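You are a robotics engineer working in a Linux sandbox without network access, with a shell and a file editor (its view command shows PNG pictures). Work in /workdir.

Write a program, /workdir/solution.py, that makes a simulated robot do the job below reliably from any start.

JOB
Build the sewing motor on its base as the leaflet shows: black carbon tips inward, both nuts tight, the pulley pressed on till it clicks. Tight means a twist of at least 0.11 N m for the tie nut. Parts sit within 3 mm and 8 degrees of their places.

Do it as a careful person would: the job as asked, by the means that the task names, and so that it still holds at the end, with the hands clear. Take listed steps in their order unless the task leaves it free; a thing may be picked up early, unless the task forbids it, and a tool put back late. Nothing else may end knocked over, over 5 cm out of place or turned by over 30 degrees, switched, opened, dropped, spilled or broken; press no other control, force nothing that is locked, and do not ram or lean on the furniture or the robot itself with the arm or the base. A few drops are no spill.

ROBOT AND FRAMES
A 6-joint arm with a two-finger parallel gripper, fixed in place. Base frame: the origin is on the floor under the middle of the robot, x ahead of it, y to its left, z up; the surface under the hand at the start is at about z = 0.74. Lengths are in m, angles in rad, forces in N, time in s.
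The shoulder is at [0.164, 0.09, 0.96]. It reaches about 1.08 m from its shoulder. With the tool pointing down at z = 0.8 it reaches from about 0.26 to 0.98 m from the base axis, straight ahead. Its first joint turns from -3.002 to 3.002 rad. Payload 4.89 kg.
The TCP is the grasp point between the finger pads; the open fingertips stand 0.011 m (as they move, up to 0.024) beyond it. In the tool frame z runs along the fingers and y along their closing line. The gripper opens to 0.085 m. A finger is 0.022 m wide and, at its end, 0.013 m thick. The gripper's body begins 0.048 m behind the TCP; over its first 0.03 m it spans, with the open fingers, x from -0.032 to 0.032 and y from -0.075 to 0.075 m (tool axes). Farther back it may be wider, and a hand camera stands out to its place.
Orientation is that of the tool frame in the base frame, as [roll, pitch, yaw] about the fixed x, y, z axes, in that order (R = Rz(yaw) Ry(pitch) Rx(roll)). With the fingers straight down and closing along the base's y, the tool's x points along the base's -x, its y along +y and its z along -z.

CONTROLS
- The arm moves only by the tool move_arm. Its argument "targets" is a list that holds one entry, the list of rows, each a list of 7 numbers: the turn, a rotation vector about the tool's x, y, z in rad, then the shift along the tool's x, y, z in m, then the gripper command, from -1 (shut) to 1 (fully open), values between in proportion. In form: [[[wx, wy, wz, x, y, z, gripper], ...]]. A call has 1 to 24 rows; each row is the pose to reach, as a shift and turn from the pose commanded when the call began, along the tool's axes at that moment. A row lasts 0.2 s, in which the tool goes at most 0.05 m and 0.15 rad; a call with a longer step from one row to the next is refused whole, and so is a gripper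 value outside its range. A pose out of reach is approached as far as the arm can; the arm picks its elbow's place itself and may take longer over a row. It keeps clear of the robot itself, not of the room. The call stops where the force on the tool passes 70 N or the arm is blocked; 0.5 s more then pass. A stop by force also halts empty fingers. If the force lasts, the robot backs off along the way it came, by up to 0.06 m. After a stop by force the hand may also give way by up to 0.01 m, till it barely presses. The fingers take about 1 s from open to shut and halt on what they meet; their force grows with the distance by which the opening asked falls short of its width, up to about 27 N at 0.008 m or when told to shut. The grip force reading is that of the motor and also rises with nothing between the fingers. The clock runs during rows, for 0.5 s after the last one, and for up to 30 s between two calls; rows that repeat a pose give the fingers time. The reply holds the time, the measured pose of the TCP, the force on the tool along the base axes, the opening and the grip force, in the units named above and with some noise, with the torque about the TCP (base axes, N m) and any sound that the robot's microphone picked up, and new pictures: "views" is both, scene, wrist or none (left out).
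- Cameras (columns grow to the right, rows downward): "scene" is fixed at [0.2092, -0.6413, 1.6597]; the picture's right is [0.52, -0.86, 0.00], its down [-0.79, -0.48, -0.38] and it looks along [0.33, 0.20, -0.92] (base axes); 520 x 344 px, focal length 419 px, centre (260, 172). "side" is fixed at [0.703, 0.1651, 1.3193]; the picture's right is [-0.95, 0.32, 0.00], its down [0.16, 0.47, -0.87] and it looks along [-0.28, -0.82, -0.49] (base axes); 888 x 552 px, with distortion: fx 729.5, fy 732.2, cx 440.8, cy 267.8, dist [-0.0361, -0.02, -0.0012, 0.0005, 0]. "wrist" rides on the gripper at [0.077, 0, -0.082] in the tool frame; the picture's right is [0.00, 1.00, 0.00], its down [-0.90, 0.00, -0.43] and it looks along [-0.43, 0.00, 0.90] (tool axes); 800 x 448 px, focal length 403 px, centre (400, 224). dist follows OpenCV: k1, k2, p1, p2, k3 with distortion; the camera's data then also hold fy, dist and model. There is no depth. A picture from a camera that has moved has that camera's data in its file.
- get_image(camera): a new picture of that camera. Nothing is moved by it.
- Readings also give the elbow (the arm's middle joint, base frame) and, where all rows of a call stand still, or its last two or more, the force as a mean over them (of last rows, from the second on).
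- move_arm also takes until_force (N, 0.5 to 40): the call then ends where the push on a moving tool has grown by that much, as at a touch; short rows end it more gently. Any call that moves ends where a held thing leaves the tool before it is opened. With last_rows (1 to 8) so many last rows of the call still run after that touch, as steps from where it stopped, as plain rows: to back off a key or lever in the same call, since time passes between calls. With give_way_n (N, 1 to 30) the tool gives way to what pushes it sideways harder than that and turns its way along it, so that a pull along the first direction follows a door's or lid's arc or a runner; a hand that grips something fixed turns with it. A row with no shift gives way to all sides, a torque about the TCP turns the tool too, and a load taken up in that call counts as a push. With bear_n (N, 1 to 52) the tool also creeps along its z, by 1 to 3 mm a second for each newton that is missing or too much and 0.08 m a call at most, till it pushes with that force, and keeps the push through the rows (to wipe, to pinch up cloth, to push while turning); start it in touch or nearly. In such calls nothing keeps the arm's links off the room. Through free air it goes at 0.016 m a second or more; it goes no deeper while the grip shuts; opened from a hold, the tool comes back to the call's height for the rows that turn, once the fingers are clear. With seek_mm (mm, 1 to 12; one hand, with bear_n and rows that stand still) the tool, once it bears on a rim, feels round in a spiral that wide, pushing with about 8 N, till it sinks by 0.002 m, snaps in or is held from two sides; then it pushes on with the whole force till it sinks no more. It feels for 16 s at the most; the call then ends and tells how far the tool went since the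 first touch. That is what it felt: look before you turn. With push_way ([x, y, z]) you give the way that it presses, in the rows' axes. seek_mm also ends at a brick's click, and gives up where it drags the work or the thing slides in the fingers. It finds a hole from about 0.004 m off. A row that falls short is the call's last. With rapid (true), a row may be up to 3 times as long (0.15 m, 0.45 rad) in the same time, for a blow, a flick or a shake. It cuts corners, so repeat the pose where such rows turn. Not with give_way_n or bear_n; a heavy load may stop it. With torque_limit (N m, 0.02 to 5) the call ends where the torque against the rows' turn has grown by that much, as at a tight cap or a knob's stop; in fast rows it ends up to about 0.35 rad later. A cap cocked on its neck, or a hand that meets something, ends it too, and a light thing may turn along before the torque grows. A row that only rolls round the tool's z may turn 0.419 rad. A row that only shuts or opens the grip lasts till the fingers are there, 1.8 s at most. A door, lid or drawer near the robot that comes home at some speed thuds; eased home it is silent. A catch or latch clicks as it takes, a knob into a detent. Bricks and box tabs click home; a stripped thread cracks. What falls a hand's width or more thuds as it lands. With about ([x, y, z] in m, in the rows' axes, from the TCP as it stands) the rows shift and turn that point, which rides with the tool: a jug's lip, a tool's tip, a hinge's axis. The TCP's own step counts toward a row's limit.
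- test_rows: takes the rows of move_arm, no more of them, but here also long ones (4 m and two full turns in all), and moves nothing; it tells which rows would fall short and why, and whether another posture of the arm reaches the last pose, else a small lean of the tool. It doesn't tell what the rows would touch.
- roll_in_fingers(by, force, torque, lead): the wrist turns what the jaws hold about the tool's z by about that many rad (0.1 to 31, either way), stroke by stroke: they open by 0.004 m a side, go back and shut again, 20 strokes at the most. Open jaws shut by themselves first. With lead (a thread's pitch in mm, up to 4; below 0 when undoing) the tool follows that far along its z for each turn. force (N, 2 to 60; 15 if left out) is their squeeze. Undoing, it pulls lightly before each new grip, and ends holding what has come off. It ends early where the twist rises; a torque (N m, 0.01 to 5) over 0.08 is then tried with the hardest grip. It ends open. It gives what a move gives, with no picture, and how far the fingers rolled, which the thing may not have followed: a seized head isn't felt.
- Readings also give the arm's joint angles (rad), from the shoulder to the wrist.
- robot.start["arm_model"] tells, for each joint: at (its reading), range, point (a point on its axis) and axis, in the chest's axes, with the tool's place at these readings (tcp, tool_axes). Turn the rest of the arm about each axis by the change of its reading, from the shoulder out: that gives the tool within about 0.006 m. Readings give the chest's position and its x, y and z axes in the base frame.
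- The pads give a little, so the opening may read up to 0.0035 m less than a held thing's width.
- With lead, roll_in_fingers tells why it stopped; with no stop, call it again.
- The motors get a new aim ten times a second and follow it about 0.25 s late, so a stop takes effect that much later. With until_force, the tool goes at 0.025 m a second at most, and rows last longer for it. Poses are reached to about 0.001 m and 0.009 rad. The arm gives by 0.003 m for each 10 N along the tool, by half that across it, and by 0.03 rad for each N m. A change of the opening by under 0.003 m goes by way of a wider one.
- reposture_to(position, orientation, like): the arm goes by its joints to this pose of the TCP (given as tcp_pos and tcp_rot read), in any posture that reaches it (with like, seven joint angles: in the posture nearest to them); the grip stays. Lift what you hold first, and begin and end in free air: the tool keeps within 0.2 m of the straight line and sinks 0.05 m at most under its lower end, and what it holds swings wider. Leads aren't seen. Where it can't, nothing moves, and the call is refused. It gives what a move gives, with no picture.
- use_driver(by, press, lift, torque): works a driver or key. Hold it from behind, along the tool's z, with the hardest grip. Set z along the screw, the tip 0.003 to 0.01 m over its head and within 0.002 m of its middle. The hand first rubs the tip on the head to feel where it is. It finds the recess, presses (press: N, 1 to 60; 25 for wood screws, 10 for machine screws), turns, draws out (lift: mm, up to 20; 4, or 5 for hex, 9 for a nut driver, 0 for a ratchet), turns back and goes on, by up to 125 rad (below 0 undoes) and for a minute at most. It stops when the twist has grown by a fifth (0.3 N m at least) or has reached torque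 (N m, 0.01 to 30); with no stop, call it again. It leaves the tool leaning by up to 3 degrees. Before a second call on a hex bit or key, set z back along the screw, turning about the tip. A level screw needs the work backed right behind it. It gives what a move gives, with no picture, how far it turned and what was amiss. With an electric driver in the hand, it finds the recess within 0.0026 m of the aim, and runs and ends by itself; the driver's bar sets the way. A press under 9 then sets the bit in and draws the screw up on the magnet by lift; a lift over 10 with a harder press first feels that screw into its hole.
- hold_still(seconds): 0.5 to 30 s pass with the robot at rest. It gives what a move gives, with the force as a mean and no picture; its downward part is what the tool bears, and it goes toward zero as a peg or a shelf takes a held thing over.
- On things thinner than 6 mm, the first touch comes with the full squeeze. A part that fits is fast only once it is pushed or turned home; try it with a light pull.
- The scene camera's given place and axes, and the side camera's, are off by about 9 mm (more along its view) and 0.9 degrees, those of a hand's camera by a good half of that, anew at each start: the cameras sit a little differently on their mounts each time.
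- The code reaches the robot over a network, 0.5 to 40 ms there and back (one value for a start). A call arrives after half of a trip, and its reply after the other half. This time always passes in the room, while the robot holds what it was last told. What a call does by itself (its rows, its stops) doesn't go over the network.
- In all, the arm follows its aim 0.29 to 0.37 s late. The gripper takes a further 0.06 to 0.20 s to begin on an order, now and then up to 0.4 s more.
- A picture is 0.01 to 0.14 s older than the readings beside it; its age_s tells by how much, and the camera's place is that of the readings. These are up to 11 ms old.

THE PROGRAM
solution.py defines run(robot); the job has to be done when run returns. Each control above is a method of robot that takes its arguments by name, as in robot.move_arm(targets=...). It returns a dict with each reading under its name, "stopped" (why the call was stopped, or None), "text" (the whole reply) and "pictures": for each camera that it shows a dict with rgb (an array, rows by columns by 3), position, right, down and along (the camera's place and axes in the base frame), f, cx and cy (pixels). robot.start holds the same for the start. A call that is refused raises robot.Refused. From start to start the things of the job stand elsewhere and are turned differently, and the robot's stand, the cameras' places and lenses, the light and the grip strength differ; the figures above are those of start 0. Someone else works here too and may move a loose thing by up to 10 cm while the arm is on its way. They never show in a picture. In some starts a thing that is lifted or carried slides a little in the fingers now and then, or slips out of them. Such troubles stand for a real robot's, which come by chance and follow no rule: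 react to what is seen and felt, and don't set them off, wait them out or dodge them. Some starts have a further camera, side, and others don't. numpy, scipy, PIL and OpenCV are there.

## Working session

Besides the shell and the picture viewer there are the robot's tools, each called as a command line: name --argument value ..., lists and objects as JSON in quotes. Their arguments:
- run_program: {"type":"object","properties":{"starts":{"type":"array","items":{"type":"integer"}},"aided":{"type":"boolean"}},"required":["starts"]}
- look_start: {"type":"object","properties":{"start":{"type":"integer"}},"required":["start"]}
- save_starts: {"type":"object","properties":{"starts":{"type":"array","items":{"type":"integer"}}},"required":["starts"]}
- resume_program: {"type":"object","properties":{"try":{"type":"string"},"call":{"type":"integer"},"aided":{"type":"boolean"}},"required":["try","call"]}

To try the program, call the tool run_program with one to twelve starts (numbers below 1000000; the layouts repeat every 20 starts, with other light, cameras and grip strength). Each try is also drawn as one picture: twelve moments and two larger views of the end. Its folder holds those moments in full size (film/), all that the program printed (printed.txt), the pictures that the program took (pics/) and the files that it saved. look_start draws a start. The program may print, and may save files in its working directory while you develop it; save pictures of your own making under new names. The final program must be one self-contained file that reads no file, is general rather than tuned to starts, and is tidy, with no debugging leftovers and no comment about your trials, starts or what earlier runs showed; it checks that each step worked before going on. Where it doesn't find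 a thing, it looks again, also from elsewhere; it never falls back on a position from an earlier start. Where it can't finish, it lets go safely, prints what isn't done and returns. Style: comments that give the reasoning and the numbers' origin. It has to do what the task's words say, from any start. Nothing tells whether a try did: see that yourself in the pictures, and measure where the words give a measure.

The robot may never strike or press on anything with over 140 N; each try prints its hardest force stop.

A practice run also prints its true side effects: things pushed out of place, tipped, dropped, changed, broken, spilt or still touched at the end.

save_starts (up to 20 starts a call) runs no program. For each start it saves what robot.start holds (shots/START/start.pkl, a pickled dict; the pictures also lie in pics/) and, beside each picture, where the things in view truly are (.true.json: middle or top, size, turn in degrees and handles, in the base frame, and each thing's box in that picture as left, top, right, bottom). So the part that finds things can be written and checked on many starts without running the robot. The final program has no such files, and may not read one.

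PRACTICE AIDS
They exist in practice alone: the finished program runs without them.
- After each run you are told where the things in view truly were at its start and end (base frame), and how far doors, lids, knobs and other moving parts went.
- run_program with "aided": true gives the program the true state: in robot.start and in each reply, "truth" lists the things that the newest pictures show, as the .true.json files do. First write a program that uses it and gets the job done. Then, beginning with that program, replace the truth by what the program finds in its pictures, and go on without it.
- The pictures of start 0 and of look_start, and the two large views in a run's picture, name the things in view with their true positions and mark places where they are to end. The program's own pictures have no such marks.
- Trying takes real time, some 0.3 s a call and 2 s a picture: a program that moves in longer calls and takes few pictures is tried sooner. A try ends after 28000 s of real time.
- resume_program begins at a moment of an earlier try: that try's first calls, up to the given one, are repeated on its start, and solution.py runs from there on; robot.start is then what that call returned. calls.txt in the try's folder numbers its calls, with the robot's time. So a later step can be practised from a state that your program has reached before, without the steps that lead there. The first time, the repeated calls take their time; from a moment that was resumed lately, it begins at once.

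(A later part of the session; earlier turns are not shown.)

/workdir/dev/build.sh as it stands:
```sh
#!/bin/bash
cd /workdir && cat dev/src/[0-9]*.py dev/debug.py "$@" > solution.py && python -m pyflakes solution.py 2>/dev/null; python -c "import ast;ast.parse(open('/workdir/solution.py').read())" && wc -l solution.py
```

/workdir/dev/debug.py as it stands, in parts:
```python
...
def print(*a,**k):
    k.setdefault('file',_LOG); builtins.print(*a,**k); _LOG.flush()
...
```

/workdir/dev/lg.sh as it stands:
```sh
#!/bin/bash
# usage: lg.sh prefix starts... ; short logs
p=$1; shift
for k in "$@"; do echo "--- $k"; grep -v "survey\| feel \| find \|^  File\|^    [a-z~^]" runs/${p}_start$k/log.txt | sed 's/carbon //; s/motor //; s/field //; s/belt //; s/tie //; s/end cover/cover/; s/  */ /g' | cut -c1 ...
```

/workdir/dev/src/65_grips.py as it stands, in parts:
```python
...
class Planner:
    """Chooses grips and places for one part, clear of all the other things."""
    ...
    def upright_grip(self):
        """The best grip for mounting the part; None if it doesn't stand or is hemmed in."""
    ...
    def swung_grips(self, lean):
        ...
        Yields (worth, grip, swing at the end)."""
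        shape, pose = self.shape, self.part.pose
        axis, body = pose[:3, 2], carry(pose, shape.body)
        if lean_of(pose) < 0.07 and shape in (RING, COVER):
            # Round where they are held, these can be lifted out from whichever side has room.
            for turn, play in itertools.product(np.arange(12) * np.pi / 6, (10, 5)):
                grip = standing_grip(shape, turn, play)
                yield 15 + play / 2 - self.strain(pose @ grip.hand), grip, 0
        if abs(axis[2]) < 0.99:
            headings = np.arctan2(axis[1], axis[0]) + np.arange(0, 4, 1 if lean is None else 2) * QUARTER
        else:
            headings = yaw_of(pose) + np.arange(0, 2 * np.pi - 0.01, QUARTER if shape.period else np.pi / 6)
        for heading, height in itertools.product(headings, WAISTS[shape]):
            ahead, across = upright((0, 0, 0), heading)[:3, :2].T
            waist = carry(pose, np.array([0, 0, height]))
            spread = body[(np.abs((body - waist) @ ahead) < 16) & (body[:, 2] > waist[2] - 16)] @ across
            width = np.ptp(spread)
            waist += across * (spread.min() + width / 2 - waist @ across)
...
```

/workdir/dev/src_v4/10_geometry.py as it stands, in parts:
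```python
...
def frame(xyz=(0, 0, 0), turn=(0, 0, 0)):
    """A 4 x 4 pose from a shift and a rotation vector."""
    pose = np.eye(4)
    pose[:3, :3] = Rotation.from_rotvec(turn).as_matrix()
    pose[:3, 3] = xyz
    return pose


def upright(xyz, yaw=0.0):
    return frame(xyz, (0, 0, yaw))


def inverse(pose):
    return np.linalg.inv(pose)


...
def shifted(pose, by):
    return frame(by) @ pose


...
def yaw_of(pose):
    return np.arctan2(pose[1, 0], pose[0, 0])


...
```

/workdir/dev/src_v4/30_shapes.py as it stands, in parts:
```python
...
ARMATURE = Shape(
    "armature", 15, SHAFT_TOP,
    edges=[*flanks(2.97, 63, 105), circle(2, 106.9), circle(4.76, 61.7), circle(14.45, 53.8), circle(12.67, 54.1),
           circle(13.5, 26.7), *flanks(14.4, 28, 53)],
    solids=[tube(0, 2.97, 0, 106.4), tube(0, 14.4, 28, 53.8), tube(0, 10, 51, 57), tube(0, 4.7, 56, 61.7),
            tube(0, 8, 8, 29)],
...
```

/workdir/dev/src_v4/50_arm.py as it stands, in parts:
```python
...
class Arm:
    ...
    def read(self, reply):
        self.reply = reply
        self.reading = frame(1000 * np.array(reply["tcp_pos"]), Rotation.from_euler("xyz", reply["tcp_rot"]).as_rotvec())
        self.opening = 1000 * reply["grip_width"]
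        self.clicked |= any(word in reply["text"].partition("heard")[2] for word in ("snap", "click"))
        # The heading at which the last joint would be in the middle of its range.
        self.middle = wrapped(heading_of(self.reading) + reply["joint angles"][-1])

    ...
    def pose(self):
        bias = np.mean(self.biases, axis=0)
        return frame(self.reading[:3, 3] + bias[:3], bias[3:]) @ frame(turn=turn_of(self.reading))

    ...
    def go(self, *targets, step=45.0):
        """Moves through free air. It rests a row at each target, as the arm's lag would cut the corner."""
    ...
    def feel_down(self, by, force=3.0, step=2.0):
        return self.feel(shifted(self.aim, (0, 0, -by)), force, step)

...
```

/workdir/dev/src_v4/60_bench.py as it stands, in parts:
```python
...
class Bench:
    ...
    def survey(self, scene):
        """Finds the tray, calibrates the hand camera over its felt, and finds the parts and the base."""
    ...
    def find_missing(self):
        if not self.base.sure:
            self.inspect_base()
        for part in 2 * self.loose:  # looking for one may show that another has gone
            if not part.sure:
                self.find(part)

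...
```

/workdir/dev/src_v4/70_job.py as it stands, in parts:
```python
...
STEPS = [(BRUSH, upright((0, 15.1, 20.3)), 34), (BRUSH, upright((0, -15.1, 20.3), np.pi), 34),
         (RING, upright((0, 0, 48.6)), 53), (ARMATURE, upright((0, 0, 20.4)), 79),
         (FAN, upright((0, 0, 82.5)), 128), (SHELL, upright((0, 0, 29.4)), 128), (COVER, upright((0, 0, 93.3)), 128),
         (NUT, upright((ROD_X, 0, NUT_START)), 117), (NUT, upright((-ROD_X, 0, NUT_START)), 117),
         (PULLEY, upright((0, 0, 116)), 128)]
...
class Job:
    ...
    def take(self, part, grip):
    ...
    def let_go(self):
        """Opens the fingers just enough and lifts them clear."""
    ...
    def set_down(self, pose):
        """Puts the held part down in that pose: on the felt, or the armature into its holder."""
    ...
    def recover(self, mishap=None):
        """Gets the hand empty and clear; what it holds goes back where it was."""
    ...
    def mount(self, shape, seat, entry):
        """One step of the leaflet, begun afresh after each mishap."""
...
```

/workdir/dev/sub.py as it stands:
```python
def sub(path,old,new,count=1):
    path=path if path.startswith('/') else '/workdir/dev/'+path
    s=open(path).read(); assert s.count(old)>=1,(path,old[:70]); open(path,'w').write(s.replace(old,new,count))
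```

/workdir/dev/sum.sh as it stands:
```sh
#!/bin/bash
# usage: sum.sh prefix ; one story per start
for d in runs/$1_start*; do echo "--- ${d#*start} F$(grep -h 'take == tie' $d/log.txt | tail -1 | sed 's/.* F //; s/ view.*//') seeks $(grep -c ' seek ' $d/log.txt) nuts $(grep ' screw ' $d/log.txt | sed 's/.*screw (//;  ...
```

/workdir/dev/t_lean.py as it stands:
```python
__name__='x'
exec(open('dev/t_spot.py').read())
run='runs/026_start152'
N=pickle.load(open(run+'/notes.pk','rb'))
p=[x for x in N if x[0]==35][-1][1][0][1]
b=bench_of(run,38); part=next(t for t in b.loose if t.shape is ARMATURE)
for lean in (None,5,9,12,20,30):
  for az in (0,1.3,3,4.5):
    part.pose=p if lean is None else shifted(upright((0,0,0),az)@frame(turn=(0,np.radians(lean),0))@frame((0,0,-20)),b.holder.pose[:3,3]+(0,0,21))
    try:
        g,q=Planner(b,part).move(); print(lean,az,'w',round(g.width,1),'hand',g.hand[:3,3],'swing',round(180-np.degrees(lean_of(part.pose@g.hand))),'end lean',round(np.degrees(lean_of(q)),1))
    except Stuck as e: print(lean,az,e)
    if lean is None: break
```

```bash
cd /workdir; kill -- -$(cat /tmp/bash_jobs.1000/fdd2185e7736/pid) 2>/dev/null; cat > /tmp/p.py <<'E'
exec(open('/workdir/dev/sub.py').read())
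sub('src/65_grips.py', """        if abs(axis[2]) < 0.99:
""", """        if abs(axis[2]) < 0.99 or shape is ARMATURE:
""")
E
python3 /tmp/p.py; python3 dev/t_lean.py | head -7; dev/build.sh
```

```text
None 0 w 5.9 hand [ -0.3    3.08 102.36] swing 3 end lean 0.0
5 0 w 5.9 hand [  3.25   0.02 102.33] swing 3 end lean 0.0
5 1.3 w 5.9 hand [ -4.75   0.02 101.98] swing 3 end lean 0.0
5 3 w 5.9 hand [ -4.75   0.02 101.98] swing 3 end lean 0.0
5 4.5 w 5.9 hand [  3.25   0.02 102.33] swing 3 end lean 0.0
9 0 w 5.9 hand [  2.64   0.02 102.43] swing 5 end lean 0.0
9 1.3 w 5.9 hand [ -5.34   0.02 101.81] swing 5 end lean 0.0
1717 solution.py
```

run_program --starts '[152,200,201,202,203,204,205,206,207,208,209,210]'

```text
start 152: the program ran to its end; ended at 1166 s after 345 calls; force stops 0; side effects: none; picture: runs/027_start152/film.png
truly, at the start (base frame, m): motor base middle [0.583, -0.396, 0.798], turned -155.0 degrees; carbon brush middle [0.445, -0.46, 0.758], turned -135.0 degrees; carbon brush middle [0.412, -0.494, 0.758], turned -135.0 degrees; field ring middle [0.546, -0.581, 0.761], turned 45.0 degrees; armature middle [0.482, -0.645, 0.799], turned 45.0 degrees; motor fan middle [0.486, -0.522, 0.752], turned 45.0 degrees; motor shell middle [0.422, -0.705, 0.78], turned -135.0 degrees; end cover middle [0.422, -0.592, 0.756], turned 45.0 degrees; tie nut middle [0.357, -0.548, 0.754], turned 45.0 degrees; tie nut middle [0.315, -0.59, 0.754], turned 45.0 degrees; belt pulley middle [0.356, -0.653, 0.754], turned 45.0 degrees
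truly, at the end (base frame, m): motor base middle [0.583, -0.396, 0.798], turned -155.0 degrees; carbon brush middle [0.576, -0.382, 0.773], turned 25.0 degrees; carbon brush middle [0.59, -0.41, 0.773], turned -155.0 degrees; field ring middle [0.583, -0.396, 0.804], turned 25.0 degrees; armature middle [0.582, -0.396, 0.814], turned 116.0 degrees; motor fan middle [0.582, -0.396, 0.829], turned 115.0 degrees; motor shell middle [0.583, -0.396, 0.804], turned -58.0 degrees; end cover middle [0.583, -0.396, 0.844], turned 25.0 degrees; tie nut middle [0.548, -0.412, 0.852], turned 84.0 degrees; tie nut middle [0.617, -0.38, 0.852], turned -104.0 degrees; belt pulley middle [0.582, -0.396, 0.864], turned -4.0 degrees; motor parts tray middle [0.435, -0.59, 0.754], turned -135.0 degrees; leaflet middle [0.698, -0.688, 0.873], turned -138.0 degrees
built 10

start 200: the program ran to its end; ended at 1143 s after 298 calls; force stops 0; side effects: none; picture: runs/027_start200/film.png
truly, at the start (base frame, m): motor base middle [0.647, -0.435, 0.798], turned -122.0 degrees; carbon brush middle [0.446, -0.455, 0.758], turned -135.0 degrees; carbon brush middle [0.413, -0.489, 0.758], turned -135.0 degrees; field ring middle [0.548, -0.576, 0.761], turned 45.0 degrees; armature middle [0.484, -0.64, 0.799], turned 45.0 degrees; motor fan middle [0.488, -0.517, 0.752], turned 45.0 degrees; motor shell middle [0.425, -0.701, 0.78], turned -135.0 degrees; end cover middle [0.424, -0.588, 0.756], turned 45.0 degrees; tie nut middle [0.359, -0.544, 0.754], turned 45.0 degrees; tie nut middle [0.317, -0.587, 0.754], turned 45.0 degrees; belt pulley middle [0.358, -0.649, 0.754], turned 45.0 degrees
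truly, at the end (base frame, m): motor base middle [0.647, -0.435, 0.798], turned -122.0 degrees; carbon brush middle [0.659, -0.443, 0.773], turned -122.0 degrees; carbon brush middle [0.634, -0.427, 0.773], turned 58.0 degrees; field ring middle [0.646, -0.435, 0.804], turned 58.0 degrees; armature middle [0.646, -0.435, 0.814], turned -33.0 degrees; motor fan middle [0.647, -0.435, 0.829], turned -33.0 degrees; motor shell middle [0.647, -0.435, 0.804], turned 145.0 degrees; end cover middle [0.646, -0.434, 0.844], turned 58.0 degrees; tie nut middle [0.626, -0.467, 0.852], turned -63.0 degrees; tie nut middle [0.667, -0.403, 0.852], turned -80.0 degrees; belt pulley middle [0.646, -0.435, 0.864], turned 57.0 degrees; leaflet middle [0.796, -0.646, 0.873], turned -123.0 degrees; motor parts tray middle [0.437, -0.586, 0.754], turned -135.0 degrees; yellow t-shirt middle [0.994, -0.359, 0.777]
built 10

start 201: the program ran to its end; ended at 1095 s after 312 calls; force stops 0; side effects: none; picture: runs/027_start201/film.png
truly, at the start (base frame, m): motor base middle [0.625, -0.426, 0.798], turned -155.0 degrees; carbon brush middle [0.45, -0.463, 0.758], turned -134.0 degrees; carbon brush middle [0.417, -0.498, 0.758], turned -134.0 degrees; field ring middle [0.553, -0.583, 0.761], turned 46.0 degrees; armature middle [0.491, -0.648, 0.799], turned 46.0 degrees; motor fan middle [0.493, -0.525, 0.752], turned 46.0 degrees; motor shell middle [0.432, -0.709, 0.78], turned -134.0 degrees; end cover middle [0.43, -0.596, 0.756], turned 46.0 degrees; tie nut middle [0.364, -0.553, 0.754], turned 46.0 degrees; tie nut middle [0.322, -0.597, 0.754], turned 46.0 degrees; belt pulley middle [0.364, -0.658, 0.754], turned 46.0 degrees; motor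 parts tray middle [0.442, -0.594, 0.754], turned -134.0 degrees
truly, at the end (base frame, m): motor base middle [0.624, -0.426, 0.798], turned -155.0 degrees; carbon brush middle [0.63, -0.439, 0.773], turned -155.0 degrees; carbon brush middle [0.617, -0.412, 0.773], turned 25.0 degrees; field ring middle [0.624, -0.426, 0.804], turned 24.0 degrees; armature middle [0.624, -0.425, 0.814], turned 114.0 degrees; motor fan middle [0.624, -0.425, 0.829], turned 114.0 degrees; motor shell middle [0.624, -0.425, 0.804], turned -66.0 degrees; end cover middle [0.624, -0.425, 0.844], turned 25.0 degrees; tie nut middle [0.659, -0.41, 0.852], turned 71.0 degrees; tie nut middle [0.59, -0.442, 0.852], turned -97.0 degrees; belt pulley middle [0.624, -0.425, 0.864], turned 0.0 degrees; motor parts tray middle [0.442, -0.594, 0.754], turned -134.0 degrees; leaflet middle [0.702, -0.729, 0.873], turned -136.0 degrees; yellow t-shirt middle [0.994, -0.359, 0.777]
built 10

start 202: the program ran to its end; ended at 1219 s after 346 calls; force stops 0; side effects: none; picture: runs/027_start202/film.png
truly, at the start (base frame, m): motor base middle [0.586, -0.401, 0.798], turned -133.0 degrees; carbon brush middle [0.445, -0.46, 0.758], turned -135.0 degrees; carbon brush middle [0.411, -0.494, 0.758], turned -135.0 degrees; field ring middle [0.546, -0.581, 0.761], turned 45.0 degrees; armature middle [0.482, -0.645, 0.799], turned 45.0 degrees; motor fan middle [0.486, -0.522, 0.752], turned 45.0 degrees; motor shell middle [0.422, -0.705, 0.78], turned -135.0 degrees; end cover middle [0.422, -0.592, 0.756], turned 45.0 degrees; tie nut middle [0.357, -0.548, 0.754], turned 45.0 degrees; tie nut middle [0.315, -0.591, 0.754], turned 45.0 degrees; belt pulley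 middle [0.356, -0.653, 0.754], turned 45.0 degrees
truly, at the end (base frame, m): motor base middle [0.586, -0.401, 0.798], turned -133.0 degrees; carbon brush middle [0.575, -0.391, 0.773], turned 47.0 degrees; carbon brush middle [0.597, -0.411, 0.773], turned -133.0 degrees; field ring middle [0.586, -0.4, 0.804], turned 47.0 degrees; armature middle [0.587, -0.401, 0.814], turned -44.0 degrees; motor fan middle [0.587, -0.401, 0.829], turned -44.0 degrees; motor shell middle [0.587, -0.401, 0.804], turned 132.0 degrees; end cover middle [0.586, -0.401, 0.844], turned 47.0 degrees; tie nut middle [0.56, -0.429, 0.852], turned -62.0 degrees; tie nut middle [0.612, -0.373, 0.852], turned 162.0 degrees; belt pulley middle [0.587, -0.401, 0.864], turned 19.0 degrees; motor parts tray middle [0.435, -0.591, 0.754], turned -135.0 degrees; leaflet middle [0.719, -0.681, 0.873], turned -132.0 degrees
built 10

start 203: the program ran to its end; ended at 1070 s after 314 calls; force stops 0; side effects: none; picture: runs/027_start203/film.png
truly, at the start (base frame, m): motor base middle [0.605, -0.425, 0.798], turned -127.0 degrees; carbon brush middle [0.446, -0.459, 0.758], turned -141.0 degrees; carbon brush middle [0.409, -0.489, 0.758], turned -141.0 degrees; field ring middle [0.532, -0.591, 0.761], turned 39.0 degrees; armature middle [0.462, -0.647, 0.799], turned 39.0 degrees; motor fan middle [0.48, -0.526, 0.752], turned 39.0 degrees; motor shell middle [0.396, -0.701, 0.78], turned -141.0 degrees; end cover middle [0.408, -0.588, 0.756], turned 39.0 degrees; tie nut middle [0.348, -0.537, 0.754], turned 39.0 degrees; tie nut middle [0.302, -0.575, 0.754], turned 39.0 degrees; belt pulley middle [0.335, -0.641, 0.754], turned 39.0 degrees
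truly, at the end (base frame, m): motor base middle [0.605, -0.425, 0.798], turned -127.0 degrees; carbon brush middle [0.593, -0.416, 0.773], turned 53.0 degrees; carbon brush middle [0.617, -0.434, 0.773], turned -126.0 degrees; field ring middle [0.605, -0.425, 0.804], turned 54.0 degrees; armature middle [0.605, -0.425, 0.814], turned -38.0 degrees; motor fan middle [0.605, -0.425, 0.829], turned -37.0 degrees; motor shell middle [0.605, -0.424, 0.804], turned 138.0 degrees; end cover middle [0.604, -0.425, 0.844], turned 53.0 degrees; tie nut middle [0.628, -0.394, 0.852], turned -101.0 degrees; tie nut middle [0.582, -0.455, 0.852], turned -9.0 degrees; belt pulley middle [0.605, -0.425, 0.864], turned 51.0 degrees; leaflet middle [0.741, -0.673, 0.873], turned -144.0 degrees; motor parts tray middle [0.421, -0.588, 0.754], turned -141.0 degrees; yellow t-shirt middle [0.994, -0.359, 0.777]
built 10

start 204: the program ran to its end; ended at 1145 s after 322 calls; force stops 0; side effects: none; picture: runs/027_start204/film.png
truly, at the start (base frame, m): motor base middle [0.589, -0.428, 0.798], turned -132.0 degrees; carbon brush middle [0.438, -0.453, 0.758], turned -135.0 degrees; carbon brush middle [0.404, -0.487, 0.758], turned -135.0 degrees; field ring middle [0.538, -0.575, 0.761], turned 45.0 degrees; armature middle [0.474, -0.639, 0.799], turned 45.0 degrees; motor fan middle [0.479, -0.516, 0.752], turned 45.0 degrees; motor shell middle [0.414, -0.699, 0.78], turned -135.0 degrees; end cover middle [0.414, -0.585, 0.756], turned 45.0 degrees; tie nut middle [0.349, -0.541, 0.754], turned 45.0 degrees; tie nut middle [0.307, -0.584, 0.754], turned 45.0 degrees; belt pulley middle [0.347, -0.646, 0.754], turned 45.0 degrees
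truly, at the end (base frame, m): motor base middle [0.589, -0.428, 0.798], turned -132.0 degrees; carbon brush middle [0.599, -0.438, 0.773], turned -131.0 degrees; carbon brush middle [0.577, -0.418, 0.773], turned 47.0 degrees; field ring middle [0.588, -0.428, 0.804], turned 48.0 degrees; armature middle [0.589, -0.428, 0.814], turned -47.0 degrees; motor fan middle [0.588, -0.428, 0.829], turned -47.0 degrees; motor shell middle [0.589, -0.428, 0.804], turned 150.0 degrees; end cover middle [0.589, -0.428, 0.844], turned 48.0 degrees; tie nut middle [0.614, -0.4, 0.852], turned -87.0 degrees; tie nut middle [0.563, -0.456, 0.852], turned -63.0 degrees; belt pulley middle [0.589, -0.428, 0.864], turned 45.0 degrees; motor parts tray middle [0.427, -0.584, 0.754], turned -135.0 degrees; leaflet middle [0.711, -0.719, 0.873], turned -134.0 degrees
built 10

start 205: the program ran to its end; ended at 1063 s after 305 calls; force stops 0; side effects: none; picture: runs/027_start205/film.png
truly, at the start (base frame, m): motor base middle [0.593, -0.369, 0.798], turned -152.0 degrees; carbon brush middle [0.442, -0.456, 0.758], turned -136.0 degrees; carbon brush middle [0.408, -0.489, 0.758], turned -136.0 degrees; field ring middle [0.54, -0.579, 0.761], turned 44.0 degrees; armature middle [0.476, -0.642, 0.799], turned 44.0 degrees; motor fan middle [0.482, -0.519, 0.752], turned 44.0 degrees; motor shell middle [0.415, -0.701, 0.78], turned -136.0 degrees; end cover middle [0.417, -0.588, 0.756], turned 44.0 degrees; tie nut middle [0.352, -0.543, 0.754], turned 44.0 degrees; tie nut middle [0.309, -0.584, 0.754], turned 44.0 degrees; belt pulley middle [0.349, -0.647, 0.754], turned 44.0 degrees
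truly, at the end (base frame, m): motor base middle [0.593, -0.368, 0.798], turned -152.0 degrees; carbon brush middle [0.586, -0.354, 0.773], turned 28.0 degrees; carbon brush middle [0.6, -0.382, 0.773], turned -152.0 degrees; field ring middle [0.594, -0.368, 0.804], turned 27.0 degrees; armature middle [0.593, -0.368, 0.814], turned 117.0 degrees; motor fan middle [0.594, -0.369, 0.829], turned 117.0 degrees; motor shell middle [0.593, -0.368, 0.804], turned 114.0 degrees; end cover middle [0.594, -0.368, 0.844], turned 28.0 degrees; tie nut middle [0.56, -0.386, 0.852], turned -94.0 degrees; tie nut middle [0.627, -0.35, 0.852], turned -106.0 degrees; belt pulley middle [0.593, -0.368, 0.864], turned 28.0 degrees; motor parts tray middle [0.429, -0.586, 0.754], turned -136.0 degrees; leaflet middle [0.797, -0.632, 0.873], turned -127.0 degrees
built 10

start 206: the program ran to its end; ended at 1601 s after 461 calls; force stops 0; side effects: none; picture: runs/027_start206/film.png
truly, at the start (base frame, m): motor base middle [0.605, -0.384, 0.798], turned -154.0 degrees; carbon brush middle [0.449, -0.464, 0.758], turned -135.0 degrees; carbon brush middle [0.414, -0.497, 0.758], turned -135.0 degrees; field ring middle [0.548, -0.586, 0.761], turned 45.0 degrees; armature middle [0.484, -0.649, 0.799], turned 45.0 degrees; motor fan middle [0.489, -0.526, 0.752], turned 45.0 degrees; motor shell middle [0.423, -0.709, 0.78], turned -135.0 degrees; end cover middle [0.424, -0.596, 0.756], turned 45.0 degrees; tie nut middle [0.36, -0.551, 0.754], turned 45.0 degrees; tie nut middle [0.317, -0.594, 0.754], turned 45.0 degrees; belt pulley middle [0.357, -0.656, 0.754], turned 45.0 degrees
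truly, at the end (base frame, m): motor base middle [0.605, -0.383, 0.798], turned -155.0 degrees; carbon brush middle [0.598, -0.37, 0.773], turned 26.0 degrees; carbon brush middle [0.611, -0.397, 0.773], turned -155.0 degrees; field ring middle [0.604, -0.383, 0.804], turned 25.0 degrees; armature middle [0.605, -0.384, 0.814], turned 114.0 degrees; motor fan middle [0.604, -0.384, 0.829], turned -97.0 degrees; motor shell middle [0.605, -0.383, 0.804], turned -65.0 degrees; end cover middle [0.605, -0.384, 0.844], turned 25.0 degrees; tie nut middle [0.639, -0.367, 0.852], turned -13.0 degrees; tie nut middle [0.57, -0.4, 0.852], turned -67.0 degrees; belt pulley middle [0.605, -0.384, 0.864], turned -159.0 degrees; motor parts tray middle [0.437, -0.594, 0.754], turned -135.0 degrees; leaflet middle [0.703, -0.7, 0.873], turned -134.0 degrees; yellow t-shirt middle [0.994, -0.359, 0.777]
built 10

start 207: the program ran to its end; ended at 1059 s after 300 calls; force stops 0; side effects: none; picture: runs/027_start207/film.png
truly, at the start (base frame, m): motor base middle [0.598, -0.381, 0.798], turned -130.0 degrees; carbon brush middle [0.445, -0.46, 0.758], turned -135.0 degrees; carbon brush middle [0.412, -0.494, 0.758], turned -135.0 degrees; field ring middle [0.546, -0.581, 0.761], turned 45.0 degrees; armature middle [0.482, -0.645, 0.799], turned 45.0 degrees; motor fan middle [0.486, -0.522, 0.752], turned 45.0 degrees; motor shell middle [0.422, -0.705, 0.78], turned -135.0 degrees; end cover middle [0.422, -0.592, 0.756], turned 45.0 degrees; tie nut middle [0.357, -0.548, 0.754], turned 45.0 degrees; tie nut middle [0.315, -0.59, 0.754], turned 45.0 degrees; belt pulley middle [0.356, -0.653, 0.754], turned 45.0 degrees; motor parts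 tray middle [0.435, -0.59, 0.754], turned -135.0 degrees
truly, at the end (base frame, m): motor base middle [0.597, -0.38, 0.798], turned -130.0 degrees; carbon brush middle [0.585, -0.37, 0.773], turned 50.0 degrees; carbon brush middle [0.609, -0.39, 0.773], turned -130.0 degrees; field ring middle [0.597, -0.381, 0.804], turned 49.0 degrees; armature middle [0.597, -0.38, 0.814], turned -41.0 degrees; motor fan middle [0.597, -0.38, 0.829], turned -40.0 degrees; motor shell middle [0.597, -0.38, 0.804], turned 137.0 degrees; end cover middle [0.597, -0.38, 0.844], turned 50.0 degrees; tie nut middle [0.573, -0.41, 0.852], turned -61.0 degrees; tie nut middle [0.621, -0.351, 0.852], turned -85.0 degrees; belt pulley middle [0.597, -0.38, 0.864], turned -103.0 degrees; motor parts tray middle [0.435, -0.59, 0.754], turned -135.0 degrees; leaflet middle [0.738, -0.705, 0.873], turned -131.0 degrees; yellow t-shirt middle [0.994, -0.359, 0.777]
built 10

start 208: the program ran to its end; ended at 1102 s after 304 calls; force stops 0; side effects: none; picture: runs/027_start208/film.png
truly, at the start (base frame, m): motor base middle [0.578, -0.381, 0.798], turned -170.0 degrees; carbon brush middle [0.445, -0.46, 0.758], turned -135.0 degrees; carbon brush middle [0.412, -0.494, 0.758], turned -135.0 degrees; field ring middle [0.546, -0.581, 0.761], turned 45.0 degrees; armature middle [0.482, -0.645, 0.799], turned 45.0 degrees; motor fan middle [0.486, -0.522, 0.752], turned 45.0 degrees; motor shell middle [0.422, -0.705, 0.78], turned -135.0 degrees; end cover middle [0.422, -0.592, 0.756], turned 45.0 degrees; tie nut middle [0.357, -0.548, 0.754], turned 45.0 degrees; tie nut middle [0.315, -0.59, 0.754], turned 45.0 degrees; belt pulley middle [0.356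, -0.653, 0.754], turned 45.0 degrees; motor parts tray middle [0.435, -0.59, 0.754], turned -135.0 degrees
truly, at the end (base frame, m): motor base middle [0.578, -0.381, 0.798], turned -170.0 degrees; carbon brush middle [0.575, -0.365, 0.773], turned 10.0 degrees; carbon brush middle [0.581, -0.396, 0.773], turned -170.0 degrees; field ring middle [0.578, -0.381, 0.804], turned 11.0 degrees; armature middle [0.578, -0.381, 0.814], turned 100.0 degrees; motor fan middle [0.578, -0.381, 0.829], turned 100.0 degrees; motor shell middle [0.578, -0.381, 0.804], turned -78.0 degrees; end cover middle [0.579, -0.381, 0.844], turned 10.0 degrees; tie nut middle [0.541, -0.388, 0.852], turned 74.0 degrees; tie nut middle [0.615, -0.374, 0.852], turned 57.0 degrees; belt pulley middle [0.578, -0.381, 0.864], turned -18.0 degrees; motor parts tray middle [0.435, -0.59, 0.754], turned -135.0 degrees; leaflet middle [0.772, -0.67, 0.873], turned -140.0 degrees
built 10

start 209: the program ran to its end; ended at 1486 s after 397 calls; force stops 0; side effects: none; picture: runs/027_start209/film.png
truly, at the start (base frame, m): motor base middle [0.617, -0.416, 0.798], turned -151.0 degrees; carbon brush middle [0.445, -0.46, 0.758], turned -135.0 degrees; carbon brush middle [0.412, -0.494, 0.758], turned -135.0 degrees; field ring middle [0.546, -0.581, 0.761], turned 45.0 degrees; armature middle [0.482, -0.645, 0.799], turned 45.0 degrees; motor fan middle [0.486, -0.522, 0.752], turned 45.0 degrees; motor shell middle [0.422, -0.705, 0.78], turned -135.0 degrees; end cover middle [0.422, -0.592, 0.756], turned 45.0 degrees; tie nut middle [0.357, -0.548, 0.754], turned 45.0 degrees; tie nut middle [0.315, -0.59, 0.754], turned 45.0 degrees; belt pulley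 middle [0.356, -0.653, 0.754], turned 45.0 degrees; motor parts tray middle [0.435, -0.59, 0.754], turned -135.0 degrees
truly, at the end (base frame, m): motor base middle [0.616, -0.416, 0.798], turned -151.0 degrees; carbon brush middle [0.61, -0.403, 0.773], turned 29.0 degrees; carbon brush middle [0.624, -0.429, 0.773], turned -151.0 degrees; field ring middle [0.617, -0.416, 0.804], turned 29.0 degrees; armature middle [0.617, -0.416, 0.814], turned 115.0 degrees; motor fan middle [0.616, -0.416, 0.829], turned 120.0 degrees; motor shell middle [0.617, -0.415, 0.804], turned 127.0 degrees; end cover middle [0.617, -0.416, 0.844], turned 29.0 degrees; tie nut middle [0.65, -0.397, 0.852], turned -107.0 degrees; tie nut middle [0.583, -0.434, 0.852], turned -92.0 degrees; belt pulley middle [0.617, -0.416, 0.864], turned -40.0 degrees; leaflet middle [0.694, -0.711, 0.873], turned -134.0 degrees; motor parts tray middle [0.435, -0.59, 0.754], turned -135.0 degrees; yellow t-shirt middle [0.994, -0.359, 0.777]
built 10

start 210: the program ran to its end; ended at 1071 s after 297 calls; force stops 0; side effects: none; picture: runs/027_start210/film.png
truly, at the start (base frame, m): motor base middle [0.621, -0.44, 0.798], turned -148.0 degrees; carbon brush middle [0.445, -0.46, 0.758], turned -135.0 degrees; carbon brush middle [0.412, -0.494, 0.758], turned -135.0 degrees; field ring middle [0.546, -0.581, 0.761], turned 45.0 degrees; armature middle [0.482, -0.645, 0.799], turned 45.0 degrees; motor fan middle [0.486, -0.522, 0.752], turned 45.0 degrees; motor shell middle [0.422, -0.705, 0.78], turned -135.0 degrees; end cover middle [0.422, -0.592, 0.756], turned 45.0 degrees; tie nut middle [0.357, -0.548, 0.754], turned 45.0 degrees; tie nut middle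 [0.315, -0.59, 0.754], turned 45.0 degrees; belt pulley middle [0.356, -0.653, 0.754], turned 45.0 degrees; motor parts tray middle [0.435, -0.59, 0.754], turned -135.0 degrees
truly, at the end (base frame, m): motor base middle [0.621, -0.44, 0.798], turned -148.0 degrees; carbon brush middle [0.613, -0.427, 0.773], turned 31.0 degrees; carbon brush middle [0.629, -0.453, 0.773], turned -149.0 degrees; field ring middle [0.621, -0.44, 0.804], turned 32.0 degrees; armature middle [0.621, -0.44, 0.814], turned -59.0 degrees; motor fan middle [0.62, -0.44, 0.829], turned 122.0 degrees; motor shell middle [0.621, -0.44, 0.804], turned 122.0 degrees; end cover middle [0.621, -0.44, 0.844], turned 32.0 degrees; tie nut middle [0.653, -0.42, 0.852], turned -105.0 degrees; tie nut middle [0.589, -0.46, 0.852], turned -80.0 degrees; belt pulley middle [0.621, -0.44, 0.864], turned 27.0 degrees; leaflet middle [0.778, -0.66, 0.873], turned -135.0 degrees; motor parts tray middle [0.435, -0.59, 0.754], turned -135.0 degrees; yellow t-shirt middle [0.994, -0.359, 0.777]
built 10
```

```bash
cd /workdir; dev/sum.sh 027; tail -qn2 runs/027_start*/log.txt | paste - - | cut -c1-70
```

```text
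--- 152 F43.4 seeks 0 nuts  6.0T 5.3T 0.0T 0.4T 0.0T 0.0T 0.0T 0.0T 
82 !! carry_to  brush has left the fingers v 12
422 !! carry_to  end cover has left the fingers v 56
--- 200 F26.6 seeks 0 nuts  6.5T 4.8T - 0.7T - - 0.0T 0.0T 
--- 201 F30.0 seeks 1 nuts  6.1T 5.6T - 1.6T - 2.9F 0.0T 0.0T 
--- 202 F20.9 seeks 0 nuts  7.3T 4.7T - - - - 0.3T 0.0T 
454 !! carry_to  nut has left the fingers v 53
509 !! take  nut is not where it was v 61
--- 203 F34.7 seeks 0 nuts  6.5T 4.7T 0.3T 0.6T 0.3T 0.2T 0.0T 0.0T 
416 !! take  nut is not where it was v 58
--- 204 F34.9 seeks 1 nuts  6.6T 5.5T 0.0T 0.7T 0.0T 0.0T 0.0T 0.0T 
300 !! take  shell is not where it was v 43
--- 205 F29.7 seeks 0 nuts  6.1T 4.8T - - - 2.9F 0.0T 0.0T 
--- 206 F23.4 seeks 0 nuts  6.0T 4.7T - - - - 0.3T 0.2T 
269 !! carry_to  fan has left the fingers v 38
317 !! carry_to  fan has left the fingers v 46
344 move fan lean 140 -> 44 swing 42 w 39.7 to [-48.  -64.   22.8]
646 !! carry_to  nut has left the fingers v 77
749 !! take  nut is not where it was v 90
1428 !! carry_to  pulley has left the fingers v 115
1468 move pulley lean 90 -> 0 swing 42 w 22.1 to [-64.  -64.   13.5]
--- 207 F31.0 seeks 0 nuts  6.3T 5.5T 0.0T 0.7T - 0.0T 0.0T 0.0T 
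--- 208 F25.0 seeks 1 nuts  5.9T 5.2T - - - - 0.0T 0.0T 
--- 209 F29.8 seeks 2 nuts  6.1T 4.8T - - - 2.9F 0.0T 0.0T 
86 !! carry_to  brush has left the fingers v 12
139 move brush lean 90 -> 0 swing 42 w 12.4 to [-96. -80.  18.]
1406 !! carry_to  pulley has left the fingers v 91
--- 210 F44.2 seeks 0 nuts  6.2T 5.1T 0.0T 0.7T 0.0T 0.1T 0.0T 0.0T 
The motor is built.	END 1166.4 10 cpu 277
The motor is built.	END 1143.3 10 cpu 213
The motor is built.	END 1095.0 10 cpu 204
The motor is built.	END 1218.6 10 cpu 292
The motor is built.	END 1069.8 10 cpu 194
The motor is built.	END 1145.2 10 cpu 392
The motor is built.	END 1062.6 10 cpu 185
The motor is built.	END 1601.1 10 cpu 585
The motor is built.	END 1059.1 10 cpu 215
The motor is built.	END 1102.1 10 cpu 239
The motor is built.	END 1485.9 10 cpu 404
The motor is built.	END 1071.3 10 cpu 216
```

View /workdir/runs/027_start206/film.png

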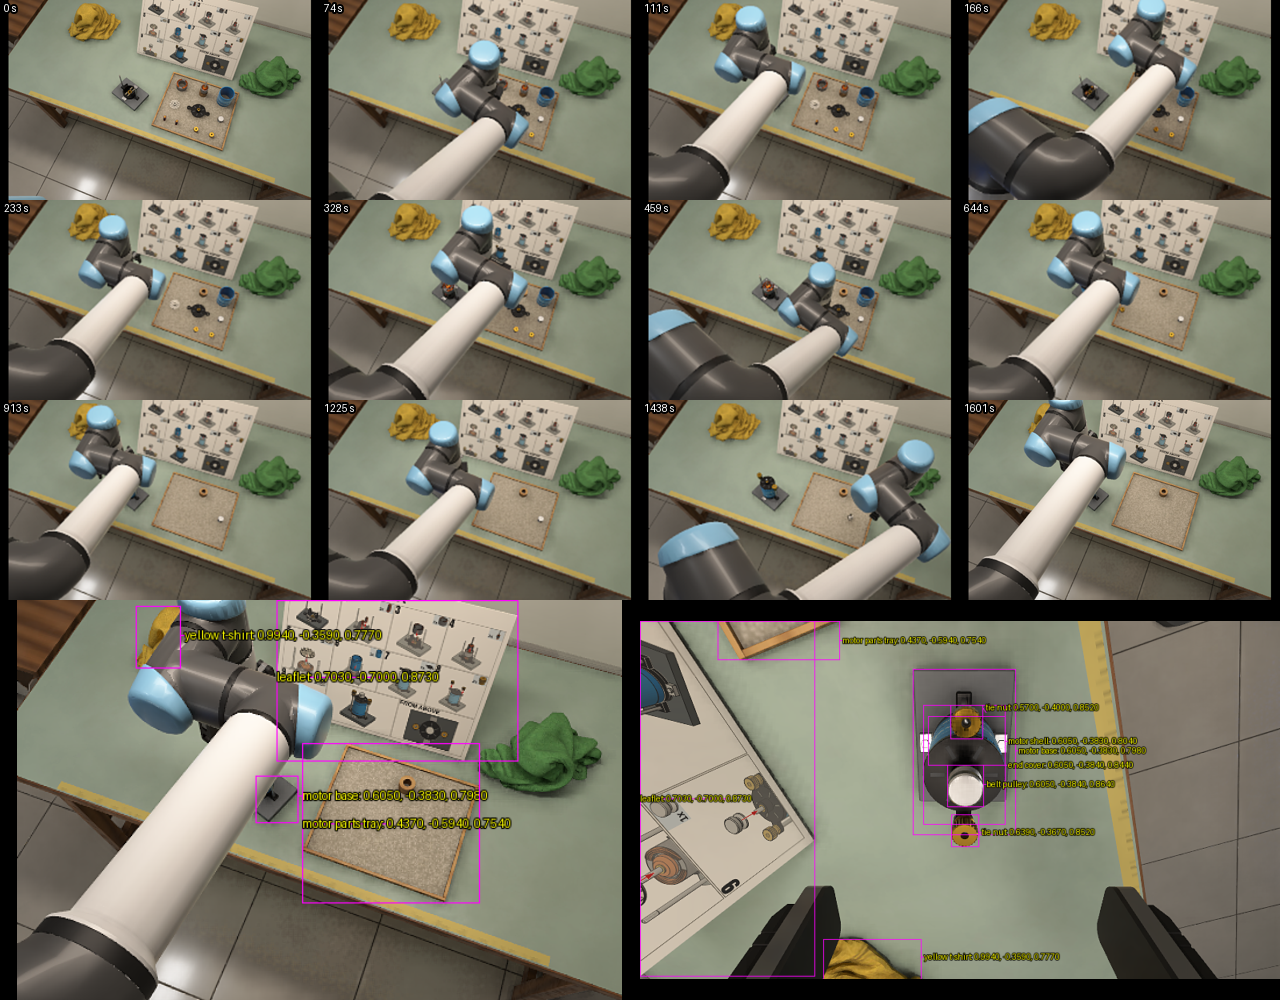

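```bash
cd /workdir; cat dev/x6.py | head -50; cat dev/x7.py
```

```text
# practice: let parts fall on their way, as a slip would
import random
DROPS={}
_carry=Job.carry_to
def _carry_drop(self,pose):
    shape=self.held.shape; key=(shape.name,len(self.bench.built))
    if pose[2,3]>self.bench.level+130 and key not in DROPS and shape in WHICH:
        DROPS[key]=1; arm=self.arm
        hand=pose@inverse(self.in_hand); hang=max(hand[2,3]-carry(pose,shape.body)[:,2].min(),25)
        top=self.bench.lifted(arm.aim,hang); P=[*arm.path(arm.aim,top,45),top,*arm.path(top,hand,45),hand,hand,hand,hand]
        k=RNG.randint(1,max(2,len(P)-9)); steps=[inverse(arm.aim)@p for p in P[:24]]
        rows=[[*turn_of(s).round(3).tolist(),*(s[:3,3]/1000).round(4).tolist(),-1 if i<k else min(1,2*(self.grip.width+12)/OPEN-1)] for i,s in enumerate(steps)]
        arm.read(arm.robot.move_arm(targets=[rows],views='none')); arm.aim=arm.pose; arm.set_grip(SHUT)
        print('DROP',shape.name,k,len(P)); self.holding()
    _carry(self,pose)
Job.carry_to=_carry_drop
_mount=Job.mount
def _skip_mount(self,shape,seat,entry):
    if shape is LASTPART or self.arm.reply['time']>1300: raise Stuck('end of practice')
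    try: _mount(self,shape,seat,entry)
    except Stuck as e:
        print('GAVE UP',e); builtins.print('gave up',shape.name); self.recover()
        self.bench.loose.remove(next(p for p in self.bench.loose if p.shape is shape))
        if shape in (ARMATURE,COVER,SHELL): raise
        for p in self.bench.loose: p.sure=True
Job.mount=_skip_mount
Job.tighten_nuts=lambda s:None; Job.press_pulley=lambda s:None
WHICH=(BRUSH,ARMATURE); LASTPART=FAN; RNG=random.Random()
_find=Bench.find
def _true_find(self,part):
    try: _find(self,part)
    finally:
        T=[]
        for n in range(COUNT[0],COUNT[0]-3,-1):
            t=pickle.load(open(f'view{n:03d}.pk','rb'))['truth'] or []
            if isinstance(t,dict): t=t.get('things') or sum([v['things'] if isinstance(v,dict) else v for v in t.values()],[])
            T+=[x for x in t if x['name']==part.shape.name]
        if T:
            t=min(T,key=lambda t:np.linalg.norm(1000*np.array(t['centre'])-part.middle)); print('   TRUE',part.shape.name,'err',(part.middle-1000*np.array(t['centre'])).round(1),'tilt',t.get('tilt'),'est',round(np.degrees(lean_of(part.pose))))
        else: print('   TRUE not in view')
Bench.find=_true_find

def _build(self):
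    bench=self.bench; bench.survey(self.arm.reply["pictures"]["scene"])
    part=next(p for p in bench.loose if p.shape is ARMATURE); shape,seat,entry=STEPS[3]
    for k in range(6):
        if self.arm.reply['time']>900: break
        DROPS.clear()
        _mount(self,shape,seat,entry); print('MOUNTED'); builtins.print('mounted')
        bench.built.pop(); bench.loose.append(part); part.sure=True
        self.take(part,Planner(bench,part).upright_grip()); self.set_down(bench.holder.pose@upright((0,0,0),yaw_of(part.pose)-yaw_of(bench.holder.pose)))
Job.build=_build
```

```bash
cd /workdir; cat > dev/x10.py <<'E'

# practice: leave the armature leaning in its holder
import random
def _build(self):
    bench=self.bench; arm=self.arm; bench.survey(self.arm.reply["pictures"]["scene"])
    part=next(p for p in bench.loose if p.shape is ARMATURE); shape,seat,entry=STEPS[3]
    for k,(rise,tilt) in enumerate(((12,0.12),(16,0.2),(8,0.14))):
        self.take(part,Planner(bench,part).upright_grip())
        arm.go(shifted(arm.aim,(0,0,rise)),step=5)
        pivot=upright(bench.holder.pose[:3,3]+(0,0,rise+9),random.uniform(0,7))
        arm.go(pivot@frame(turn=(0,tilt,0))@inverse(pivot)@arm.aim,step=3)
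        arm.feel_down(rise,2,1)
        self.let_go(); part.sure=False; print('LEFT LEANING')
        self.recover()
        self.mount(shape,seat,entry); print('MOUNTED'); builtins.print('mounted')
        bench.built.pop(); bench.loose.append(part); part.sure=True
        self.take(part,Planner(bench,part).upright_grip()); self.set_down(bench.holder.pose@upright((0,0,0),yaw_of(part.pose)-yaw_of(bench.holder.pose)))
        bench.find_missing()
Job.build=_build
E
dev/build.sh dev/x10.py
```

```text
1736 solution.py
```

run_program --starts '[152,203]' --aided true

```text
start 152: the program ran to its end; ended at 1085 s after 321 calls; force stops 0; side effects: none; picture: runs/028_start152/film.png
truly, at the start (base frame, m): motor base middle [0.583, -0.396, 0.798], turned -155.0 degrees; carbon brush middle [0.445, -0.46, 0.758], turned -135.0 degrees; carbon brush middle [0.412, -0.494, 0.758], turned -135.0 degrees; field ring middle [0.546, -0.581, 0.761], turned 45.0 degrees; armature middle [0.482, -0.645, 0.799], turned 45.0 degrees; motor fan middle [0.486, -0.522, 0.752], turned 45.0 degrees; motor shell middle [0.422, -0.705, 0.78], turned -135.0 degrees; end cover middle [0.422, -0.592, 0.756], turned 45.0 degrees; tie nut middle [0.357, -0.548, 0.754], turned 45.0 degrees; tie nut middle [0.315, -0.59, 0.754], turned 45.0 degrees; belt pulley middle [0.356, -0.653, 0.754], turned 45.0 degrees
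truly, at the end (base frame, m): motor base middle [0.583, -0.396, 0.798], turned -155.0 degrees; carbon brush middle [0.445, -0.46, 0.758], turned -135.0 degrees; carbon brush middle [0.411, -0.494, 0.758], turned -135.0 degrees; field ring middle [0.546, -0.581, 0.761], turned 45.0 degrees; armature middle [0.482, -0.645, 0.799], turned -111.0 degrees; motor fan middle [0.486, -0.522, 0.752], turned 45.0 degrees; motor shell middle [0.422, -0.705, 0.78], turned -135.0 degrees; end cover middle [0.422, -0.592, 0.756], turned 45.0 degrees; tie nut middle [0.357, -0.548, 0.754], turned 45.0 degrees; tie nut middle [0.315, -0.59, 0.754], turned 45.0 degrees; belt pulley middle [0.356, -0.653, 0.754], turned 45.0 degrees; motor parts tray middle [0.435, -0.59, 0.754], turned -135.0 degrees; leaflet middle [0.698, -0.688, 0.873], turned -138.0 degrees; green long-sleeved top middle [0.424, -0.923, 0.769]
mounted
mounted
mounted
built 0

start 203: the program ran to its end; ended at 1079 s after 315 calls; force stops 0; side effects: none; picture: runs/028_start203/film.png
truly, at the start (base frame, m): motor base middle [0.605, -0.425, 0.798], turned -127.0 degrees; carbon brush middle [0.446, -0.459, 0.758], turned -141.0 degrees; carbon brush middle [0.409, -0.489, 0.758], turned -141.0 degrees; field ring middle [0.532, -0.591, 0.761], turned 39.0 degrees; armature middle [0.462, -0.647, 0.799], turned 39.0 degrees; motor fan middle [0.48, -0.526, 0.752], turned 39.0 degrees; motor shell middle [0.396, -0.701, 0.78], turned -141.0 degrees; end cover middle [0.408, -0.588, 0.756], turned 39.0 degrees; tie nut middle [0.348, -0.537, 0.754], turned 39.0 degrees; tie nut middle [0.302, -0.575, 0.754], turned 39.0 degrees; belt pulley middle [0.335, -0.641, 0.754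], turned 39.0 degrees
truly, at the end (base frame, m): motor base middle [0.605, -0.425, 0.798], turned -127.0 degrees; carbon brush middle [0.446, -0.459, 0.758], turned -141.0 degrees; carbon brush middle [0.408, -0.489, 0.758], turned -141.0 degrees; field ring middle [0.532, -0.591, 0.761], turned 39.0 degrees; armature middle [0.462, -0.647, 0.799], turned 114.0 degrees; motor fan middle [0.48, -0.525, 0.752], turned 39.0 degrees; motor shell middle [0.395, -0.7, 0.78], turned -141.0 degrees; end cover middle [0.408, -0.588, 0.756], turned 39.0 degrees; tie nut middle [0.348, -0.537, 0.754], turned 39.0 degrees; tie nut middle [0.301, -0.574, 0.754], turned 39.0 degrees; belt pulley middle [0.335, -0.641, 0.754], turned 39.0 degrees; motor parts tray middle [0.421, -0.587, 0.754], turned -141.0 degrees; leaflet middle [0.741, -0.673, 0.873], turned -144.0 degrees; green long-sleeved top middle [0.424, -0.923, 0.769]
mounted
mounted
mounted
built 0
```

```bash
cd /workdir; dev/build.sh; W=130 dev/lg.sh 028 152 203 | grep -v "r150\|measure"
```

```text
1717 solution.py
--- 152
98 take == armature at [ 482.42 -645.07 745.27] w 6.0 F 42.0 view 12
LEFT LEANING
160 spot armature r16 views 16-18 merit 0.58 mid [ 485.48 -642.24 799.14] lean 6
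160 move armature lean 6 -> 0 swing 3 w 5.9 to [ 5.03 71.87 59. ]
203 take == armature at [ 480.98 -646.02 745.96] w 6.3 F 40.8 view 20
266 spot armature r16 views 24-26 merit 0.59 mid [ 482.68 -644.54 798.77] lean 0
289 take == armature at [ 482.67 -644.69 745.27] w 5.9 F 41.7 view 28
320 inspect armature True 0.68 [ 0.25 -0.08 20.68] lean 0.1 yaw 0.0 view 32
MOUNTED
337 take == armature at [ 583.51 -396.27 760.45] w 5.9 F 41.6 view 34
368 seek [-199.08 -180.44 11.38] lean 0.4 yaw -90.8 None
387 seek [-200.41 -181.17 10.88] lean 0.6 yaw -90.9 None
441 spot armature r16 views 38-40 merit 0.64 mid [ 481.53 -645.24 798.77] lean 0
463 take == armature at [ 481.5 -645.28 745.27] w 5.4 F 41.9 view 42
LEFT LEANING
526 spot armature r16 views 46-48 merit 0.57 mid [ 481.71 -649.56 798.48] lean 6
526 move armature lean 6 -> 0 swing 3 w 5.9 to [ 5.03 71.87 59. ]
569 take == armature at [ 481.66 -643.53 745.32] w 5.6 F 41.7 view 50
636 spot armature r16 views 54-56 merit 0.61 mid [ 482.1 -645.5 798.77] lean 0
656 take == armature at [ 482.36 -645.8 745.27] w 6.0 F 41.6 view 58
686 inspect armature True 0.71 [ 0.04 -0.16 20.78] lean 0.0 yaw 0.0 view 62
MOUNTED
701 take == armature at [ 583.14 -396.63 760.55] w 6.0 F 41.2 view 64
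760 spot armature r16 views 68-70 merit 0.62 mid [ 482.24 -645.39 798.77] lean 0
784 take == armature at [ 482.37 -645.48 745.27] w 5.9 F 41.7 view 72
LEFT LEANING
843 spot armature r16 views 76-78 merit 0.57 mid [ 484.14 -640.95 798.81] lean 7
843 move armature lean 7 -> 0 swing 3 w 5.9 to [ 5.03 71.87 59. ]
886 take == armature at [ 480.98 -646.55 745.7 ] w 6.1 F 42.0 view 80
948 spot armature r16 views 84-86 merit 0.60 mid [ 482.4 -645.62 798.77] lean 0
967 take == armature at [ 482.37 -645.57 745.27] w 5.6 F 41.5 view 88
996 inspect armature True 0.71 [ 0.27 0.02 20.74] lean 0.1 yaw 0.1 view 92
MOUNTED
1010 take == armature at [ 583.42 -396.33 760.51] w 5.6 F 41.9 view 94
1071 spot armature r16 views 98-100 merit 0.63 mid [ 482.26 -645.59 798.77] lean 0
Not done: mount the brush, mount the carbon brush, mount the ring, mount the armature, mount the fan, mount the motor shell, mount
END 1084.5 0 cpu 695
--- 203
98 take == armature at [ 461.87 -647.08 745.42] w 6.0 F 34.3 view 12
LEFT LEANING
158 spot armature r16 views 16-18 merit 0.55 mid [ 465.26 -644.74 799.09] lean 6
158 move armature lean 6 -> 0 swing 3 w 5.9 to [ 4.97 71.98 59. ]
203 take == armature at [ 460.61 -648.01 745.89] w 6.2 F 33.7 view 20
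266 spot armature r16 views 24-26 merit 0.61 mid [ 461.22 -647.42 798.92] lean 0
288 take == armature at [ 461.37 -647.35 745.42] w 6.1 F 33.8 view 28
318 inspect armature True 0.64 [ 0.2 -0.08 20.44] lean 0.1 yaw -0.0 view 32
MOUNTED
336 take == armature at [ 605.3 -424.54 760.36] w 6.1 F 33.9 view 34
399 spot armature r16 views 38-40 merit 0.58 mid [ 462. -647.59 798.92] lean 0
422 take == armature at [ 462.05 -647.58 745.42] w 6.1 F 33.8 view 42
LEFT LEANING
485 spot armature r16 views 46-48 merit 0.54 mid [ 469.06 -650.81 803.65] lean 11
485 move armature lean 11 -> 0 swing 16 w 28.9 to [ 4.97 71.98 59. ]
528 take == armature at [ 459.69 -645.81 751.21] w 28.9 F 35.2 view 50
593 spot armature r16 views 54-56 merit 0.60 mid [ 461.57 -646.66 798.92] lean 0
615 take == armature at [ 461.27 -646.67 745.42] w 6.0 F 33.5 view 58
646 inspect armature True 0.63 [-0.02 -0.35 20.44] lean 0.1 yaw 0.0 view 62
MOUNTED
665 take == armature at [ 605.54 -425.09 760.36] w 5.9 F 34.0 view 64
697 seek [-264.05 -18.82 4.83] lean 0.4 yaw -90.8 None
752 spot armature r16 views 68-70 merit 0.60 mid [ 461.35 -647.48 798.92] lean 0
774 take == armature at [ 461.39 -647.61 745.42] w 6.0 F 33.5 view 72
LEFT LEANING
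835 spot armature r16 views 76-78 merit 0.55 mid [ 465.77 -645.78 798.89] lean 7
835 move armature lean 7 -> 0 swing 3 w 5.9 to [ 4.97 71.98 59. ]
875 take == armature at [ 459.97 -647.6 745.74] w 5.9 F 33.9 view 80
939 spot armature r16 views 84-86 merit 0.56 mid [ 461.34 -646.35 798.92] lean 0
960 take == armature at [ 461.32 -646.65 745.42] w 6.1 F 33.6 view 88
990 inspect armature True 0.64 [-0.05 0.45 20.66] lean 0.1 yaw 0.1 view 92
MOUNTED
1005 take == armature at [ 604.48 -424.65 760.58] w 5.7 F 33.4 view 94
1066 spot armature r16 views 98-100 merit 0.61 mid [ 461.8 -646.33 798.92] lean 0
Not done: mount the brush, mount the carbon brush, mount the ring, mount the armature, mount the fan, mount the motor shell, mount
END 1079.4 0 cpu 721
```

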